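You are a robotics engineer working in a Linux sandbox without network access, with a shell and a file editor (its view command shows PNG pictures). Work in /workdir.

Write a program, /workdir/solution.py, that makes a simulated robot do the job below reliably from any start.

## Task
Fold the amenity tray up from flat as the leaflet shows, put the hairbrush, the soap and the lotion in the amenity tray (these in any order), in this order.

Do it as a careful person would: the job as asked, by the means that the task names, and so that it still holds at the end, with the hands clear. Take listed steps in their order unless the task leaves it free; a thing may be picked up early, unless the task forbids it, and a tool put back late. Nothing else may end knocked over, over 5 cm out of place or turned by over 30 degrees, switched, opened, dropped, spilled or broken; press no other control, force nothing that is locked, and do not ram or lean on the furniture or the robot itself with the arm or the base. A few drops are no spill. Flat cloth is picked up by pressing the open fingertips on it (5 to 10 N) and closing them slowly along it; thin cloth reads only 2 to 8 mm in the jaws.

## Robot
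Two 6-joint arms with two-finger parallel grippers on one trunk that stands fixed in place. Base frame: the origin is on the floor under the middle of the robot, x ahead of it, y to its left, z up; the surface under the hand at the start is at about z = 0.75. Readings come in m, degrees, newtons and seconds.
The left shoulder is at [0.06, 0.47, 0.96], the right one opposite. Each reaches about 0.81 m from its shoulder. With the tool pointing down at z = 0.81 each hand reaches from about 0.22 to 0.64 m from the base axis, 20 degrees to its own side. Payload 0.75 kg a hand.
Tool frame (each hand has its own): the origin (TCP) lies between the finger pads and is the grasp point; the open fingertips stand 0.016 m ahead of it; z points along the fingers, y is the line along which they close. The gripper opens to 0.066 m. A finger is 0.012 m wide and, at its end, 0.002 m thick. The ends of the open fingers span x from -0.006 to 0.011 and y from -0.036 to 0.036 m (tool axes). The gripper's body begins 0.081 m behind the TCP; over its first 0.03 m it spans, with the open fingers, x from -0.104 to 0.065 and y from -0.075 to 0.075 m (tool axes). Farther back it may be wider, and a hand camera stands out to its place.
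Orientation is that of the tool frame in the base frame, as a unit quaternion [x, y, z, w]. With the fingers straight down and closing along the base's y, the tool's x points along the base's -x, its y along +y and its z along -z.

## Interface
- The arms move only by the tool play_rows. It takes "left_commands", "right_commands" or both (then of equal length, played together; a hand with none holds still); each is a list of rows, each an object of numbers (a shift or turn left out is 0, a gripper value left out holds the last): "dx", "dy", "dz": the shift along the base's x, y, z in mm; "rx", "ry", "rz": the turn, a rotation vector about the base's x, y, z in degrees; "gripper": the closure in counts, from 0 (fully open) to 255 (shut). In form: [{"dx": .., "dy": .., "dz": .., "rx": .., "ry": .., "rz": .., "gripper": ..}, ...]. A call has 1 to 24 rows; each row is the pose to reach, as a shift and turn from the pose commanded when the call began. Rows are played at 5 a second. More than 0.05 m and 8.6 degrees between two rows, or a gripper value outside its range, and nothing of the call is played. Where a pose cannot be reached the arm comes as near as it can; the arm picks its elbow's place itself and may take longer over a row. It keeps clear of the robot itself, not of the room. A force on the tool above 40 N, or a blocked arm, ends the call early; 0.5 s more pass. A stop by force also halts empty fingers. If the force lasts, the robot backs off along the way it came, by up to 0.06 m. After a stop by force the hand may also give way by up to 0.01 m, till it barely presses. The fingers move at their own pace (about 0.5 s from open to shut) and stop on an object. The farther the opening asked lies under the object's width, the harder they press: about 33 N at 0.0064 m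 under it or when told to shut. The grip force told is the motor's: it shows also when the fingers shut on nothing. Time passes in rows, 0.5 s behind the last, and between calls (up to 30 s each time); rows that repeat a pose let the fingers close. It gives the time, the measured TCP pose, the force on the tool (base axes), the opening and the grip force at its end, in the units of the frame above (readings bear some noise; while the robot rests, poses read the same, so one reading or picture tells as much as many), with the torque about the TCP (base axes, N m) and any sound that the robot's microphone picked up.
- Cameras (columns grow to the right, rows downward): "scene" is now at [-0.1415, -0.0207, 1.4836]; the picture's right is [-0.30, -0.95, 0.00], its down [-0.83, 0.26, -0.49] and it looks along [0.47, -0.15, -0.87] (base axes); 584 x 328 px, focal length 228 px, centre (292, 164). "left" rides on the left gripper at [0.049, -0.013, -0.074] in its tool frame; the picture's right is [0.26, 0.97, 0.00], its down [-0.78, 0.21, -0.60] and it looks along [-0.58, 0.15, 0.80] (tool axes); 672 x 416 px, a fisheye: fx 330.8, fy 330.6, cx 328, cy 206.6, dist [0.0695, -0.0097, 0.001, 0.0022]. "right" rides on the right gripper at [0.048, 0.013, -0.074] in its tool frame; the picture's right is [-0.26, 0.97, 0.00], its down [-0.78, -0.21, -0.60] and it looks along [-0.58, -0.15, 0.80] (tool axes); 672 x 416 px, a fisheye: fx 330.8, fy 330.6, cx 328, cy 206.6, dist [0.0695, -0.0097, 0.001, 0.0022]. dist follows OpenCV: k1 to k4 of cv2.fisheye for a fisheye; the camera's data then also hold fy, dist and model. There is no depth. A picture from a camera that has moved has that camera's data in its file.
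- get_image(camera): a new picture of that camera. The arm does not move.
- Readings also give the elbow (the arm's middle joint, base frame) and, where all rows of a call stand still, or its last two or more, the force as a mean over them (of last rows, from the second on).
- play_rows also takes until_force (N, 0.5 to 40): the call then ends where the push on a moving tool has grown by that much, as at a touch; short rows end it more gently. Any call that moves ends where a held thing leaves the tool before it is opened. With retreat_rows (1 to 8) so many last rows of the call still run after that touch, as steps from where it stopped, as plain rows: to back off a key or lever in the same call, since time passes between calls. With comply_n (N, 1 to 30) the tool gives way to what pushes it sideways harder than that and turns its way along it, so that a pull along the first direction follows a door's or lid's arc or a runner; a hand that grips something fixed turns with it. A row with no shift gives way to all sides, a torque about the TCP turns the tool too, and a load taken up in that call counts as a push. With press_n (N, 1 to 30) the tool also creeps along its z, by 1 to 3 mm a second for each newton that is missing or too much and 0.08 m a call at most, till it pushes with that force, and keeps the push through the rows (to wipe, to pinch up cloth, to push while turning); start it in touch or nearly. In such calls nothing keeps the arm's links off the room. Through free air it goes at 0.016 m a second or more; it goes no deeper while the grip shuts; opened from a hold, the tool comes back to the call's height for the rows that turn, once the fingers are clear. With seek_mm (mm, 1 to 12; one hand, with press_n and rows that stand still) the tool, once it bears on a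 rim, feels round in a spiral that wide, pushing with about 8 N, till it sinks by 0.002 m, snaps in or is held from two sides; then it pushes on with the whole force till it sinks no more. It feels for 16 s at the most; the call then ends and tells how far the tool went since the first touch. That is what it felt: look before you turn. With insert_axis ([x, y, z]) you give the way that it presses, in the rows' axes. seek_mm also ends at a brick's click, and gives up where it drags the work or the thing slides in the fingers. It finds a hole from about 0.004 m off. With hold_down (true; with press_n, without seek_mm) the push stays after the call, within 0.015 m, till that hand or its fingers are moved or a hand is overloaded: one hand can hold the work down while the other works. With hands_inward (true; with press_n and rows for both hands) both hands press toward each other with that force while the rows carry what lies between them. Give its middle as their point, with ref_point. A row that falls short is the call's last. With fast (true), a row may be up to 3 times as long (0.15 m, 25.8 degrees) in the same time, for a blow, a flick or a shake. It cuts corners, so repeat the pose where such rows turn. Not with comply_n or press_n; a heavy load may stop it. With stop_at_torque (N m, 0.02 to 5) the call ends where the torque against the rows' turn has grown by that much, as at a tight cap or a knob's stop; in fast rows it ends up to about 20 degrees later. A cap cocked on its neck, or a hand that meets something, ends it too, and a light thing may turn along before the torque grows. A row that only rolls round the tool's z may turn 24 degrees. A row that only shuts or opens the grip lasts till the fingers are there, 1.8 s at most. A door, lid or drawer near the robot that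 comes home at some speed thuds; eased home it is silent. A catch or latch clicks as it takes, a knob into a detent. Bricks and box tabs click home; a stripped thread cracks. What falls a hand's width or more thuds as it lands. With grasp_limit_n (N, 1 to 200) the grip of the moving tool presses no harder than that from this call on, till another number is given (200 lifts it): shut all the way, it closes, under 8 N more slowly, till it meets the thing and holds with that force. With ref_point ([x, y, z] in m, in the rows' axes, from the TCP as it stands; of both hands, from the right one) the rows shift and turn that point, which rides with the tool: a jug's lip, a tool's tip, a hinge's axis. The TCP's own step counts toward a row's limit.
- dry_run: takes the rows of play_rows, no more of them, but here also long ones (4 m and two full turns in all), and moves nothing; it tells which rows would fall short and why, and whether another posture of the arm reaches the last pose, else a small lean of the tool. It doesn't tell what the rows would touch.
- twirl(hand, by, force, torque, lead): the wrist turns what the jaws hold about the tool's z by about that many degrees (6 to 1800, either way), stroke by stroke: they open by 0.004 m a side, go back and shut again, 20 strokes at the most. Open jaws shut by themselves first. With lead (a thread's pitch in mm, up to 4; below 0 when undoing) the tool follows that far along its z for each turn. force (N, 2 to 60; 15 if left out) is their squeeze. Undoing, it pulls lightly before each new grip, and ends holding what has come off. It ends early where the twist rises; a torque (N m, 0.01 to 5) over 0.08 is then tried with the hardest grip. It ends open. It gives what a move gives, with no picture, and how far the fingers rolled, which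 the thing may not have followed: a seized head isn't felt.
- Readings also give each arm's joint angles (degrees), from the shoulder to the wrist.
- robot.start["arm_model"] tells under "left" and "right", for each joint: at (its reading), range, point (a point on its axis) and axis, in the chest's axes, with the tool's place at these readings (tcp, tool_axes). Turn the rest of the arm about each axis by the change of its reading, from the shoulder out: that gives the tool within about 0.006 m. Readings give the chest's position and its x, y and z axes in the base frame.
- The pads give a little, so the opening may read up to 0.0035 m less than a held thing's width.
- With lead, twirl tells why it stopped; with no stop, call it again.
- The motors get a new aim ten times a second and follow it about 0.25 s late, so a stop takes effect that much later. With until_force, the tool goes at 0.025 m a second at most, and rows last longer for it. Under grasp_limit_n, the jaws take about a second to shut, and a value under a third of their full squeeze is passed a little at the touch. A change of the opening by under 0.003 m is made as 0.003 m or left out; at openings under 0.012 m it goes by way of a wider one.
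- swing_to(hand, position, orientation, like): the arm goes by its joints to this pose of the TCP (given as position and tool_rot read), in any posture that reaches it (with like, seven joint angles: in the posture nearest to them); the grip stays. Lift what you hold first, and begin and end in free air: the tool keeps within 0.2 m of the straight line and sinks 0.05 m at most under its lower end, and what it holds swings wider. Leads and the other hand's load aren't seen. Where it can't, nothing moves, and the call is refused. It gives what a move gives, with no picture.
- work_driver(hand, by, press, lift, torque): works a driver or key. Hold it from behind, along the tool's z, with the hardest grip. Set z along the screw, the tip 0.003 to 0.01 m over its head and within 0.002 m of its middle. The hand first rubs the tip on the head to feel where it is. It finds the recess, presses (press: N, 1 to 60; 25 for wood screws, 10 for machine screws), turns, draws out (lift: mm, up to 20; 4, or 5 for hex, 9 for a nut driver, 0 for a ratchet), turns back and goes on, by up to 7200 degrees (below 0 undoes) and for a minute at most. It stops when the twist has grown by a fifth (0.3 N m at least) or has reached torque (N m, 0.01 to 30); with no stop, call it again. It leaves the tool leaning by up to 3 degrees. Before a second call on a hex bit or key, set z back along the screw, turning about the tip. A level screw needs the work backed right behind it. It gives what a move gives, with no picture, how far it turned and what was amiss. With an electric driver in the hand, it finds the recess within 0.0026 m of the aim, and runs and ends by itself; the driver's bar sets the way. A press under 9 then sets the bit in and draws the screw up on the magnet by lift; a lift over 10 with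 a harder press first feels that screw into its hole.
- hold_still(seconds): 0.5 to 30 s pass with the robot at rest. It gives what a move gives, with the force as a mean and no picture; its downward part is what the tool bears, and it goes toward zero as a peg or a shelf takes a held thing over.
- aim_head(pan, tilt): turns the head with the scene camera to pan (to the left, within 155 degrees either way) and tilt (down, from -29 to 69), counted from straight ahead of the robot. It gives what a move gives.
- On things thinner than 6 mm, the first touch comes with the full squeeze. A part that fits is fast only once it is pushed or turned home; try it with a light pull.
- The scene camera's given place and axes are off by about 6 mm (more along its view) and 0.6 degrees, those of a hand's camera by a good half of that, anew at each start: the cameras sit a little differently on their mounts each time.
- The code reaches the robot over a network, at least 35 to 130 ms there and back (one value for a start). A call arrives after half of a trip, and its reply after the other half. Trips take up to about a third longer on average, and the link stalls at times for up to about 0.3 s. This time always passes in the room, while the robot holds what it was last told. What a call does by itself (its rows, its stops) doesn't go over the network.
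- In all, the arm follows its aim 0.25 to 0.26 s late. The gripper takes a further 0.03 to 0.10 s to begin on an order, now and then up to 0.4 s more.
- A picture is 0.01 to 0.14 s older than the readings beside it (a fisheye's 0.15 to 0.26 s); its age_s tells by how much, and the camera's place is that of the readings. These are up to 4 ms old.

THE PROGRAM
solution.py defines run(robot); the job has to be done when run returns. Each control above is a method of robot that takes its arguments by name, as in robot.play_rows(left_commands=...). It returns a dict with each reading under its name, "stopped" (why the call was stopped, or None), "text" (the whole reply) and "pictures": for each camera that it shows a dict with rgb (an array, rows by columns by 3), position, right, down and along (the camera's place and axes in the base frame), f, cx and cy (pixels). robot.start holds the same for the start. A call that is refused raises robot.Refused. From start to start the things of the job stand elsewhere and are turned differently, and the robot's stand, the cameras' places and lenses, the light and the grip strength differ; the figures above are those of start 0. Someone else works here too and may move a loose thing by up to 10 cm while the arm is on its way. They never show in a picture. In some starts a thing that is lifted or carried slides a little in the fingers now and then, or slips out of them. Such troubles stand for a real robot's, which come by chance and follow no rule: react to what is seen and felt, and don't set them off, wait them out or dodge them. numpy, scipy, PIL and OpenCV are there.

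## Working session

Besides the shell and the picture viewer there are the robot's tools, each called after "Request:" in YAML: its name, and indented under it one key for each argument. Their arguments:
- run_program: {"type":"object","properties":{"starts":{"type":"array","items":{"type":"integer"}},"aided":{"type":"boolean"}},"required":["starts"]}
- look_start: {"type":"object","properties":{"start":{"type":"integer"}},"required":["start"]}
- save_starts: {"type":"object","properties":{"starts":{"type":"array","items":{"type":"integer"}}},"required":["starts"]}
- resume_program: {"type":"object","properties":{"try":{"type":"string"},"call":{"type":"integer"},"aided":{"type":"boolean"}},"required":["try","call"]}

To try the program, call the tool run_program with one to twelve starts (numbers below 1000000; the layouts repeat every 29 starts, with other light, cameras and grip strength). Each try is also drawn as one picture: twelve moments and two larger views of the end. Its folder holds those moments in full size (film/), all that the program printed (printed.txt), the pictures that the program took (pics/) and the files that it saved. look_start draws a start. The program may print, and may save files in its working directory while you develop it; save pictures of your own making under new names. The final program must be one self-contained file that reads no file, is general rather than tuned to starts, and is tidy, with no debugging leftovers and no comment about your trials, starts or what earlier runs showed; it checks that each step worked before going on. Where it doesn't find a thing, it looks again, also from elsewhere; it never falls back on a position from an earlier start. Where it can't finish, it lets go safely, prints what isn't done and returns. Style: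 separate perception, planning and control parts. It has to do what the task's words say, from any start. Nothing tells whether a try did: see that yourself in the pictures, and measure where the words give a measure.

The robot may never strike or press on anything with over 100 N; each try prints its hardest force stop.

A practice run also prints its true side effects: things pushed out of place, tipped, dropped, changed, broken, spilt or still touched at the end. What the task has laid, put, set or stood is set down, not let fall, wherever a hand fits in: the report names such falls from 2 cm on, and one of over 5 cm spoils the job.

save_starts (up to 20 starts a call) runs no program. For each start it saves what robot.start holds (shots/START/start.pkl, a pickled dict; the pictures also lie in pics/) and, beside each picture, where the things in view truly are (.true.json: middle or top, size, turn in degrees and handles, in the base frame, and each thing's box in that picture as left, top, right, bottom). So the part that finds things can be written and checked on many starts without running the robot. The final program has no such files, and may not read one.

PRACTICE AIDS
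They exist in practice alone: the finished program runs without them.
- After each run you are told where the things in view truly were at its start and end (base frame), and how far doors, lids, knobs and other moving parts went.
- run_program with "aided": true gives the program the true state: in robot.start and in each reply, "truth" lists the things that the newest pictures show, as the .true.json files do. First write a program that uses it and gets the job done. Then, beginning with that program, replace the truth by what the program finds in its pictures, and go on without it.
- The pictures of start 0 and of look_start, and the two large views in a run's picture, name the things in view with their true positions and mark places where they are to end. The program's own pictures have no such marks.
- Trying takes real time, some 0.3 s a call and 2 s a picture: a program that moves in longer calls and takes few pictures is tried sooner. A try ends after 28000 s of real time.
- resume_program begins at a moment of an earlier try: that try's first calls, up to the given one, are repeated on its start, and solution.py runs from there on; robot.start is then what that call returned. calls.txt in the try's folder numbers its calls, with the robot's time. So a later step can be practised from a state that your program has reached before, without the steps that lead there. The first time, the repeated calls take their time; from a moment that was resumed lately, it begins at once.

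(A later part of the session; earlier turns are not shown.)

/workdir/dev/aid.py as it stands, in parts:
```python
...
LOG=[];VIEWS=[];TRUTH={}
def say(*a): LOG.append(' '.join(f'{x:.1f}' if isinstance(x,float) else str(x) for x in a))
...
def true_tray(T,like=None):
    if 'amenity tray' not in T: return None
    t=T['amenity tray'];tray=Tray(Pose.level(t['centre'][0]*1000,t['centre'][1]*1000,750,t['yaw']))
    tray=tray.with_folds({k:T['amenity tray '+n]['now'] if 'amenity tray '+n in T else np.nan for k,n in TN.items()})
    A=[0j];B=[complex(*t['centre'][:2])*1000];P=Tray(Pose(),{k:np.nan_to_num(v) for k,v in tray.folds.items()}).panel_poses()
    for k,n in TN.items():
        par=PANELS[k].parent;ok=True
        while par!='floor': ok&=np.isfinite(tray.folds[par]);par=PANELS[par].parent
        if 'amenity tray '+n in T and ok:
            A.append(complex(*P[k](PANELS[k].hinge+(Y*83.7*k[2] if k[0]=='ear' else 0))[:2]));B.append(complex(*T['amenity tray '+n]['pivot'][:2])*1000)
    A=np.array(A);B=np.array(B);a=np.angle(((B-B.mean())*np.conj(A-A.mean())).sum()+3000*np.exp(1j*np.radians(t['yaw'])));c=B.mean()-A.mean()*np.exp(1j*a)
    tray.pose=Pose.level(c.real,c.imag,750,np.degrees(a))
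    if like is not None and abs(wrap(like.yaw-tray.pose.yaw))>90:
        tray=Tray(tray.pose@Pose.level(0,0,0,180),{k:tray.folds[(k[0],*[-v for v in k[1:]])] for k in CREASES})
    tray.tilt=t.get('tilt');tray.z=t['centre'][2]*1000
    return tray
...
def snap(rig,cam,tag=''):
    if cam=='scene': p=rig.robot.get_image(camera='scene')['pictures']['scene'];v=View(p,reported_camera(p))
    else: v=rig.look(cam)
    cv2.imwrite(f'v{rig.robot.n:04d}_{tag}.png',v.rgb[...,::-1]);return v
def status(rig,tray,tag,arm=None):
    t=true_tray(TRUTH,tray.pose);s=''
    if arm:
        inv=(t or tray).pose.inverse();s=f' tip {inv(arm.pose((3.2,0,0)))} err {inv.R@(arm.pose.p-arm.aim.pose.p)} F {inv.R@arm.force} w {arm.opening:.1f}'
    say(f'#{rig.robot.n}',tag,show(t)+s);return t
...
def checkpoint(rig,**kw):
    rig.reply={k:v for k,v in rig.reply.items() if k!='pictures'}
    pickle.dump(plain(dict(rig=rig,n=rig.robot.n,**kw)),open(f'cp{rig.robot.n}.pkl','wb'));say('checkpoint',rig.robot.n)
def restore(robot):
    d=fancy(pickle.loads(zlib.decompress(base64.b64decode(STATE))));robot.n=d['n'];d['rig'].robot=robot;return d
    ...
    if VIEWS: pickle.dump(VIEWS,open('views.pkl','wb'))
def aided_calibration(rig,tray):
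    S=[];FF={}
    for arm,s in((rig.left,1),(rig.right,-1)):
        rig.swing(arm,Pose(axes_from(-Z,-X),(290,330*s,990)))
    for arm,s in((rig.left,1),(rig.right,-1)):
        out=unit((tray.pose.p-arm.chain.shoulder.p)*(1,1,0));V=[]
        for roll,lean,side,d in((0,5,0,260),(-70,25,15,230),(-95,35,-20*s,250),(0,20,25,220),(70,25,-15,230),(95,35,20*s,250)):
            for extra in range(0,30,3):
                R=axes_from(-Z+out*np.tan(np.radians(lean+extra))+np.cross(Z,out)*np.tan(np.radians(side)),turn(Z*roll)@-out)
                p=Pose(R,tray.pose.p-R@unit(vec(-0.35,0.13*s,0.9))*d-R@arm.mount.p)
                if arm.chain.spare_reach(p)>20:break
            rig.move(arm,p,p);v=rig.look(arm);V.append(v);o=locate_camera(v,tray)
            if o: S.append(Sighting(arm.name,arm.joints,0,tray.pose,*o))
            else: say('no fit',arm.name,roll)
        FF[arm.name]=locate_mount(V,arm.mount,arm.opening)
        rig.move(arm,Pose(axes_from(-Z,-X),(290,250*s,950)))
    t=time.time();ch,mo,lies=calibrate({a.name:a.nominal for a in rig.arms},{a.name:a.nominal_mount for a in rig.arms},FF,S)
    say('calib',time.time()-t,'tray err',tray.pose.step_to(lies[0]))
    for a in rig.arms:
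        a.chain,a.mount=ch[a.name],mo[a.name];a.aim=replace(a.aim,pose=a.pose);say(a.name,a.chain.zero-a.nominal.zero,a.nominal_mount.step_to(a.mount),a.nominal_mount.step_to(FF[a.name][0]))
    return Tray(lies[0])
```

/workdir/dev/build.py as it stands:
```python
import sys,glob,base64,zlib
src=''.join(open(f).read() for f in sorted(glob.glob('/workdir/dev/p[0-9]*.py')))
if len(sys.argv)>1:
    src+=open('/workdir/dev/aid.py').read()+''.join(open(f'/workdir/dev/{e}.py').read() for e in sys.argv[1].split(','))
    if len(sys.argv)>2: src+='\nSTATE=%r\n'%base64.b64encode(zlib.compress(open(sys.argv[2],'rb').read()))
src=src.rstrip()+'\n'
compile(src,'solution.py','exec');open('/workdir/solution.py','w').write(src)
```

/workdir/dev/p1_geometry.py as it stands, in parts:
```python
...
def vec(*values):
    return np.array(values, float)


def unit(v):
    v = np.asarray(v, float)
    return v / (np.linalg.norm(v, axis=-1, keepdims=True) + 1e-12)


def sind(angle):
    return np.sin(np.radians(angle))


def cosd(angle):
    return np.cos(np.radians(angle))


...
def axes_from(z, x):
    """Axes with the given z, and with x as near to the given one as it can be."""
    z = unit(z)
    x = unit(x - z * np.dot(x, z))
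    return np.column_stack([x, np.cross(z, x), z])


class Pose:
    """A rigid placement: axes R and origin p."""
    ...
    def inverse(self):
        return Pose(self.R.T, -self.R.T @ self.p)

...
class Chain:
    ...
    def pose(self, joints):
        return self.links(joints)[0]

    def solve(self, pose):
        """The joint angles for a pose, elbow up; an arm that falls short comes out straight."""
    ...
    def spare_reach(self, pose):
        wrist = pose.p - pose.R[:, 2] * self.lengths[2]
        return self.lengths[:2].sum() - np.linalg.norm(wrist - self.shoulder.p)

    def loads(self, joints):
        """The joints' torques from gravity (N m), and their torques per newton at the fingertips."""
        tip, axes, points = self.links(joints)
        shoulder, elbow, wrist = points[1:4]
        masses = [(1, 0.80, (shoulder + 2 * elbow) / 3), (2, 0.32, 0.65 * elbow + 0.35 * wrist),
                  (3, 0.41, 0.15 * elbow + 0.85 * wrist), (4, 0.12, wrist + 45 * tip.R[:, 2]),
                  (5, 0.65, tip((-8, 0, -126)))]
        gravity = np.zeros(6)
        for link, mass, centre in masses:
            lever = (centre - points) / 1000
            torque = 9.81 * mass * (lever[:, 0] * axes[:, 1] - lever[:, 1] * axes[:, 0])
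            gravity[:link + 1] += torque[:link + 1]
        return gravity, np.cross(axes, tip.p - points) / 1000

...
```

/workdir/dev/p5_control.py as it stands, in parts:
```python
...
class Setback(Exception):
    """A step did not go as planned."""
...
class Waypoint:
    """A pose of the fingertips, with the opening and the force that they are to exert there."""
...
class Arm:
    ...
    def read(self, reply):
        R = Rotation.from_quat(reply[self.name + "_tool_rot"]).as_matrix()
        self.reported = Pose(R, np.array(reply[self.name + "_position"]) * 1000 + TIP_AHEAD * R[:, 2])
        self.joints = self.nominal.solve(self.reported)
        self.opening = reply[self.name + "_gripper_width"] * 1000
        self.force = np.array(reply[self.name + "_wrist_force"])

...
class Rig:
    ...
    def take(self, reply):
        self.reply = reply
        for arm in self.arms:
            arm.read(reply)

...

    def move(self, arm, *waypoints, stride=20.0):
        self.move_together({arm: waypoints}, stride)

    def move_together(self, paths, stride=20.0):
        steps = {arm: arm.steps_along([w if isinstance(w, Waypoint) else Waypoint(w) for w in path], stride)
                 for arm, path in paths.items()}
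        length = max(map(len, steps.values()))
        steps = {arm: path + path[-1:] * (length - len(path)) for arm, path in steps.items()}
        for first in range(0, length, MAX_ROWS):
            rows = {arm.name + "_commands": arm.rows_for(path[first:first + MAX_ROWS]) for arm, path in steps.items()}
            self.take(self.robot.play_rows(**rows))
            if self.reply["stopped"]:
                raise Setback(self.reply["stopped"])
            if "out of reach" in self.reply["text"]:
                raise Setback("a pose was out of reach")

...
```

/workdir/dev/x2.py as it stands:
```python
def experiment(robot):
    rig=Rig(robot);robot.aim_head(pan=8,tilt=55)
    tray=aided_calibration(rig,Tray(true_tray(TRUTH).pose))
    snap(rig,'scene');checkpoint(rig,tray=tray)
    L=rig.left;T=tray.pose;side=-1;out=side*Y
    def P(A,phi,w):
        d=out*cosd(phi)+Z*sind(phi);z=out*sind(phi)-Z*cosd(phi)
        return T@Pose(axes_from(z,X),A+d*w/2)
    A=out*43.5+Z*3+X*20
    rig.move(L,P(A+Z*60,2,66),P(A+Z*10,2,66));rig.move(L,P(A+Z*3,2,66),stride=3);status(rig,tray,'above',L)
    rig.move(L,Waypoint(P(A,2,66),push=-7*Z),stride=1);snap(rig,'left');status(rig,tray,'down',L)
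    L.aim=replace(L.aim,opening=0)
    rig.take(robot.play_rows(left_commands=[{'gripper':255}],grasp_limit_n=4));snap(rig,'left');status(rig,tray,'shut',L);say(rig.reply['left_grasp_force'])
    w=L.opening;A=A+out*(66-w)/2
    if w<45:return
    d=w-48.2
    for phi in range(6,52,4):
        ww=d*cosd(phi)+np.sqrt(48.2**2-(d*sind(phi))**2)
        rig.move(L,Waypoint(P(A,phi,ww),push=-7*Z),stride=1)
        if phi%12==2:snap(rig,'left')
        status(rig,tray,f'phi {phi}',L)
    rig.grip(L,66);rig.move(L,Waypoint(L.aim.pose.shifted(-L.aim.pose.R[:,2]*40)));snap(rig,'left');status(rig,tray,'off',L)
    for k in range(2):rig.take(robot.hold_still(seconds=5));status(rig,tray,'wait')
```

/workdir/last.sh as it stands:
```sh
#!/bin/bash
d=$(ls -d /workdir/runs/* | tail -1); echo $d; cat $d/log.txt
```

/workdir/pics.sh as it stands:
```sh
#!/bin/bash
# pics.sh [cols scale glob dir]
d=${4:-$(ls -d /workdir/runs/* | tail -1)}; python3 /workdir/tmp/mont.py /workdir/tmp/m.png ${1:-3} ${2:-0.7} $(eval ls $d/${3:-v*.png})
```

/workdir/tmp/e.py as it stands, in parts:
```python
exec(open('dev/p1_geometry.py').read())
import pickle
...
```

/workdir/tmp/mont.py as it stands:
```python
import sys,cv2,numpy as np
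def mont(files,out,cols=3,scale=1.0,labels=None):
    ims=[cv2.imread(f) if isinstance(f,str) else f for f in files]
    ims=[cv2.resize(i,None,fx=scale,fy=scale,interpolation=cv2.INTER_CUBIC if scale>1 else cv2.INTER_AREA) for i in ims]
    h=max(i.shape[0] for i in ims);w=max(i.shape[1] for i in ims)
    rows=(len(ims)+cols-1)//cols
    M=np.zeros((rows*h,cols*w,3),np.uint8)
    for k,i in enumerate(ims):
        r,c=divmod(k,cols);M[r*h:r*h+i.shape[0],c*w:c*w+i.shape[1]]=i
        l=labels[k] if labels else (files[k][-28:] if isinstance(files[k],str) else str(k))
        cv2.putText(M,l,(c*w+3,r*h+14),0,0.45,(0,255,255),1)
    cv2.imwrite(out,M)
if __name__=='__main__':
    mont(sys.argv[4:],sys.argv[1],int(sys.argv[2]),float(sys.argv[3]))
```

Request:
run_program:
  starts: [22]
  aided: true

```text
start 22: the program ran to its end; ended at 17 s after 10 calls; force stops 0; side effects: none; picture: runs/008_start22/film.png
truly, at the start (base frame, m): amenity tray middle [0.337, 0.013, 0.751], turned 85.0 degrees; hairbrush middle [0.303, -0.313, 0.768], turned -116.0 degrees; amenity tray inside top [0.333, 0.013, 0.753], turned 85.0 degrees; soap middle [0.395, -0.314, 0.769], turned -116.0 degrees; lotion middle [0.355, -0.394, 0.795], turned -116.0 degrees; amenity tray front wall middle [0.42, 0.006, 0.751], turned to -0.0 degrees (shut 90.0, open 0.0); amenity tray back wall middle [0.255, 0.02, 0.751], turned to -0.0 degrees (shut 90.0, open 0.0); amenity tray right outer wall middle [0.347, 0.135, 0.751], turned to 0.0 degrees (shut 90.0, open 0.0); amenity tray left outer wall middle [0.328, -0.109, 0.751], turned to 0.0 degrees (shut 90.0, open 0.0); amenity tray right front ear middle [0.429, 0.127, 0.751], turned to 0.0 degrees (shut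 90.0, open 0.0); amenity tray right wall top middle [0.349, 0.162, 0.751], turned to -0.0 degrees (shut 90.0, open 0.0); amenity tray left front ear middle [0.409, -0.114, 0.751], turned to -0.0 degrees (shut 90.0, open 0.0); amenity tray right back ear middle [0.266, 0.14, 0.751], turned to -0.0 degrees (shut 90.0, open 0.0); amenity tray left wall top middle [0.325, -0.136, 0.751], turned to -0.0 degrees (shut 90.0, open 0.0); amenity tray left back ear middle [0.246, -0.101, 0.751], turned to 0.0 degrees (shut 90.0, open 0.0); toiletries board middle [0.346, -0.334, 0.754], turned -116.0 degrees
truly, at the end (base frame, m): amenity tray middle [0.337, 0.013, 0.751], turned 85.0 degrees; hairbrush middle [0.303, -0.313, 0.768], turned -116.0 degrees; amenity tray inside top [0.333, 0.013, 0.753], turned 85.0 degrees; soap middle [0.395, -0.314, 0.769], turned -116.0 degrees; lotion middle [0.355, -0.394, 0.795], turned -116.0 degrees; amenity tray right outer wall middle [0.347, 0.135, 0.751], turned to 0.0 degrees (shut 90.0, open 0.0); amenity tray right wall top middle [0.349, 0.162, 0.751], turned to -0.0 degrees (shut 90.0, open 0.0); amenity tray right back ear middle [0.266, 0.14, 0.751], turned to -0.0 degrees (shut 90.0, open 0.0); amenity tray right inner wall middle [0.352, 0.189, 0.751], turned to -0.0 degrees (shut 90.0, open 0.0); amenity tray back wall middle [0.255, 0.02, 0.751], turned to -0.0 degrees (shut 90.0, open 0.0); amenity tray right front ear middle [0.429, 0.127, 0.751], turned to 0.0 degrees (shut 90.0, open 0.0); amenity tray front wall middle [0.42, 0.006, 0.751], turned to -0.0 degrees (shut 90.0, open 0.0); amenity tray left outer wall middle [0.328, -0.109, 0.751], turned to 0.0 degrees (shut 90.0, open 0.0); amenity tray left back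 ear middle [0.246, -0.101, 0.751], turned to 0.0 degrees (shut 90.0, open 0.0); amenity tray left front ear middle [0.409, -0.114, 0.751], turned to -0.0 degrees (shut 90.0, open 0.0); toiletries board middle [0.346, -0.334, 0.754], turned -116.0 degrees
truly, parts that move: amenity tray front wall turns from 90 (shut) to 0 (open) degrees: -0 at the start, -0 to -0 on the way, -0 at the end; amenity tray back wall turns from 90 (shut) to 0 (open) degrees: -0 at the start, -0 to -0 on the way, -0 at the end; amenity tray right outer wall turns from 90 (shut) to 0 (open) degrees: 0 at the start, 0 to 0 on the way, 0 at the end; amenity tray left outer wall turns from 90 (shut) to 0 (open) degrees: 0 at the start, 0 to 0 on the way, 0 at the end; amenity tray right front ear turns from 90 (shut) to 0 (open) degrees: 0 at the start, 0 to 0 on the way, 0 at the end; amenity tray right wall top turns from 90 (shut) to 0 (open) degrees: -0 at the start, -0 to -0 on the way, -0 at the end; amenity tray left front ear turns from 90 (shut) to 0 (open) degrees: -0 at the start, -0 to -0 on the way, -0 at the end; amenity tray right back ear turns from 90 (shut) to 0 (open) degrees: -0 at the start, -0 to -0 on the way, -0 at the end
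```

```bash
cd /workdir; ./last.sh; ./pics.sh
```

```text
/workdir/runs/008_start22
  #10 left hand out of reach, approached as far as the arm can: row 7 (row 7: the arm can't take that pose from this posture; short by 0.01 m and 5.0 degrees)
Traceback (most recent call last):
  File "solution.py", line 739, in run
    try: experiment(Spy(robot))
         ~~~~~~~~~~^^^^^^^^^^^^
  File "solution.py", line 766, in experiment
    tray=aided_calibration(rig,Tray(true_tray(TRUTH).pose))
  File "solution.py", line 754, in aided_calibration
    rig.move(arm,p,p);v=rig.look(arm);V.append(v);o=locate_camera(v,tray)
    ~~~~~~~~^^^^^^^^^
  File "solution.py", line 644, in move
    self.move_together({arm: waypoints}, stride)
    ~~~~~~~~~~~~~~~~~~^^^^^^^^^^^^^^^^^^^^^^^^^^
  File "solution.py", line 657, in move_together
    raise Setback("a pose was out of reach")
<run_path>.Setback: a pose was out of reach
ls: cannot access '/workdir/runs/008_start22/v*.png': No such file or directory
Traceback (most recent call last):
  File "/workdir/tmp/mont.py", line 14, in <module>
    mont(sys.argv[4:],sys.argv[1],int(sys.argv[2]),float(sys.argv[3]))
    ~~~~^^^^^^^^^^^^^^^^^^^^^^^^^^^^^^^^^^^^^^^^^^^^^^^^^^^^^^^^^^^^^^
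  File "/workdir/tmp/mont.py", line 5, in mont
    h=max(i.shape[0] for i in ims);w=max(i.shape[1] for i in ims)
ValueError: max() iterable argument is empty
```

```bash
cd /workdir; python3 - <<'E'
s=open('dev/p5_control.py').read()
s=s.replace('''    def move(self, arm, *waypoints''','''    def travel(self, arm, pose, opening=None):
        """Goes to a pose through free air, turning the wrist the way that its joints allow."""
        path = [Waypoint(step, opening) for step in arm.chain.way(arm.aim.pose, pose)]
        self.move(arm, *path, stride=30.0)

    def move(self, arm, *waypoints''')
s=s.replace('''        length = max(map(len''','''        for arm, path in steps.items():
            if not all(arm.chain.reaches(step.pose) for step in path):
                raise Setback(f"the {arm.name} arm cannot follow the path")
        length = max(map(len''')
open('dev/p5_control.py','w').write(s)
s=open('dev/p1_geometry.py').read()
s=s.replace('''    def loads(self''','''    def reaches(self, pose, margin=0.0):
        joints = self.solve(pose)
        room = np.minimum(joints - self.limits[:, 0], self.limits[:, 1] - joints)
        return self.spare_reach(pose) > 2 + margin and room.min() > 2.5 + margin / 2 and joints[4] > 6 + margin / 2

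    def way(self, start, goal):
        """Poses on the straight line to the goal, turned as the joints would turn the tool."""
        first, last = self.solve(start), self.solve(goal)
        count = int(max(np.abs(last - first).max() / 5.5, np.linalg.norm(goal.p - start.p) / 28)) + 1
        poses = []
        for share in np.arange(1, count + 1) / count:
            by_joints = self.pose(first + share * (last - first))
            straight = Pose(by_joints.R, start.p + share * (goal.p - start.p))
            poses.append(straight)
            outward = unit(straight.p - straight.R[:, 2] * self.lengths[2] - self.shoulder.p)
            straight.p -= outward * max(0.0, min(15.0, self.spare_reach(by_joints)) - self.spare_reach(straight))
        return poses[:-1] + [goal]

    def loads(self''')
open('dev/p1_geometry.py','w').write(s)
s=open('dev/aid.py').read()
s=s.replace("rig.move(arm,p,p);","rig.travel(arm,p);").replace("rig.move(arm,Pose(axes_from(-Z,-X),(290,250*s,950)))","rig.travel(arm,Pose(axes_from(-Z,-X),(290,250*s,950)))")
s=s.replace("((0,5,0,260),(-70,25,15,230),(-95,35,-20*s,250),(0,20,25,220),(70,25,-15,230),(95,35,20*s,250))","((0,5,0,260),(-60,20,15,240),(-110,30,0,270),(0,15,25,230),(60,20,-15,240),(110,30,0,270))")
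open('dev/aid.py','w').write(s)
s=open('dev/x2.py').read()
s=s.replace("rig.move(L,P(A+Z*60,2,66),P(A+Z*10,2,66))","rig.travel(L,P(A+Z*60,2,66));rig.move(L,P(A+Z*10,2,66))")
open('dev/x2.py','w').write(s)
E
python3 dev/build.py x2
```

```text
(no output)
```

Request:
run_program:
  starts: [22]
  aided: true

```text
start 22: the program ran to its end; ended at 80 s after 38 calls; force stops 0; side effects: amenity is still touched; picture: runs/009_start22/film.png
truly, at the start (base frame, m): amenity tray middle [0.337, 0.013, 0.751], turned 85.0 degrees; hairbrush middle [0.303, -0.313, 0.768], turned -116.0 degrees; amenity tray inside top [0.333, 0.013, 0.753], turned 85.0 degrees; soap middle [0.395, -0.314, 0.769], turned -116.0 degrees; lotion middle [0.355, -0.394, 0.795], turned -116.0 degrees; amenity tray front wall middle [0.42, 0.006, 0.751], turned to -0.0 degrees (shut 90.0, open 0.0); amenity tray back wall middle [0.255, 0.02, 0.751], turned to -0.0 degrees (shut 90.0, open 0.0); amenity tray right outer wall middle [0.347, 0.135, 0.751], turned to 0.0 degrees (shut 90.0, open 0.0); amenity tray left outer wall middle [0.328, -0.109, 0.751], turned to 0.0 degrees (shut 90.0, open 0.0); amenity tray right front ear middle [0.429, 0.127, 0.751], turned to 0.0 degrees (shut 90.0, open 0.0); amenity tray right wall top middle [0.349, 0.162, 0.751], turned to -0.0 degrees (shut 90.0, open 0.0); amenity tray left front ear middle [0.409, -0.114, 0.751], turned to -0.0 degrees (shut 90.0, open 0.0); amenity tray right back ear middle [0.266, 0.14, 0.751], turned to -0.0 degrees (shut 90.0, open 0.0); amenity tray left wall top middle [0.325, -0.136, 0.751], turned to -0.0 degrees (shut 90.0, open 0.0); amenity tray left back ear middle [0.246,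 -0.101, 0.751], turned to 0.0 degrees (shut 90.0, open 0.0); toiletries board middle [0.346, -0.334, 0.754], turned -116.0 degrees
truly, at the end (base frame, m): amenity tray middle [0.337, 0.013, 0.751], turned 85.0 degrees; hairbrush middle [0.303, -0.313, 0.768], turned -116.0 degrees; amenity tray inside top [0.333, 0.013, 0.753], turned 85.0 degrees; soap middle [0.395, -0.314, 0.769], turned -116.0 degrees; lotion middle [0.355, -0.394, 0.795], turned -116.0 degrees; amenity tray front wall middle [0.42, 0.006, 0.751], turned to 0.0 degrees (shut 90.0, open 0.0); amenity tray right front ear middle [0.429, 0.127, 0.751], turned to 0.0 degrees (shut 90.0, open 0.0); amenity tray right outer wall middle [0.347, 0.135, 0.751], turned to 0.0 degrees (shut 90.0, open 0.0); amenity tray left front ear middle [0.409, -0.114, 0.751], turned to 0.0 degrees (shut 90.0, open 0.0); amenity tray right wall top middle [0.349, 0.162, 0.751], turned to 0.0 degrees (shut 90.0, open 0.0); amenity tray back wall middle [0.255, 0.02, 0.752], turned to -0.0 degrees (shut 90.0, open 0.0); amenity tray left outer wall middle [0.328, -0.109, 0.751], turned to 0.0 degrees (shut 90.0, open 0.0); amenity tray right inner wall middle [0.352, 0.189, 0.751], turned to 0.0 degrees (shut 90.0, open 0.0); amenity tray right back ear middle [0.266, 0.14, 0.752], turned to -0.0 degrees (shut 90.0, open 0.0); amenity tray left wall top middle [0.325, -0.136, 0.751], turned to -0.0 degrees (shut 90.0, open 0.0); amenity tray left inner wall middle [0.323, -0.163, 0.752], turned to -0.0 degrees (shut 90.0, open 0.0)
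truly, parts that move: amenity tray front wall turns from 90 (shut) to 0 (open) degrees: -0 at the start, -0 to -0 on the way, 0 at the end; amenity tray back wall turns from 90 (shut) to 0 (open) degrees: -0 at the start, -0 to -0 on the way, -0 at the end; amenity tray right outer wall turns from 90 (shut) to 0 (open) degrees: 0 at the start, 0 to 0 on the way, 0 at the end; amenity tray left outer wall turns from 90 (shut) to 0 (open) degrees: 0 at the start, 0 to 0 on the way, 0 at the end; amenity tray right front ear turns from 90 (shut) to 0 (open) degrees: 0 at the start, 0 to 0 on the way, 0 at the end; amenity tray right wall top turns from 90 (shut) to 0 (open) degrees: -0 at the start, -0 to -0 on the way, 0 at the end; amenity tray left front ear turns from 90 (shut) to 0 (open) degrees: -0 at the start, -0 to -0 on the way, 0 at the end; amenity tray right back ear turns from 90 (shut) to 0 (open) degrees: -0 at the start, -0 to -0 on the way, -0 at the end
```

```bash
cd /workdir; ./last.sh; ./pics.sh 2>/dev/null
```

```text
/workdir/runs/009_start22
calib 0.7 tray err [ 2.5 -2.4  0.   0.   0.   0.3]
left [-0.8 -0.1 -0.4  2.3  0.1 -3.3] [-2.2  1.1  5.1 -0.3 -0.2 -0.2] [-2.1  1.1  5.1 -0.3 -0.3 -0.2]
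right [ 0.6  0.3 -0.2 -2.7  0.1  0.6] [ 0.7  0.5  1.1  0.3 -0.3 -0. ] [ 0.8  0.2  1.   0.2 -0.3 -0.1]
checkpoint 33
#37 above [337.4 13.0 85.4] W -0,-0 +(e -0,0 o 0,-0,-0) -(e nan,-0 o 0,-0,-0) tip [ 22.9 -79.5   6.3] err [ 1.5 -0.5 -0.8] F [-0.1  0.8  1.4] w 66.1
Traceback (most recent call last):
  File "solution.py", line 765, in run
    try: experiment(Spy(robot))
         ~~~~~~~~~~^^^^^^^^^^^^
  File "solution.py", line 800, in experiment
    rig.move(L,Waypoint(P(A,2,66),push=-7*Z),stride=1);snap(rig,'left');status(rig,tray,'down',L)
                                                       ~~~~^^^^^^^^^^^^
  File "solution.py", line 737, in snap
    else: v=rig.look(cam)
            ~~~~~~~~^^^^^
  File "solution.py", line 689, in look
    picture = self.robot.get_image(camera=arm.name)["pictures"][arm.name]
                                          ^^^^^^^^
AttributeError: 'str' object has no attribute 'name'
```

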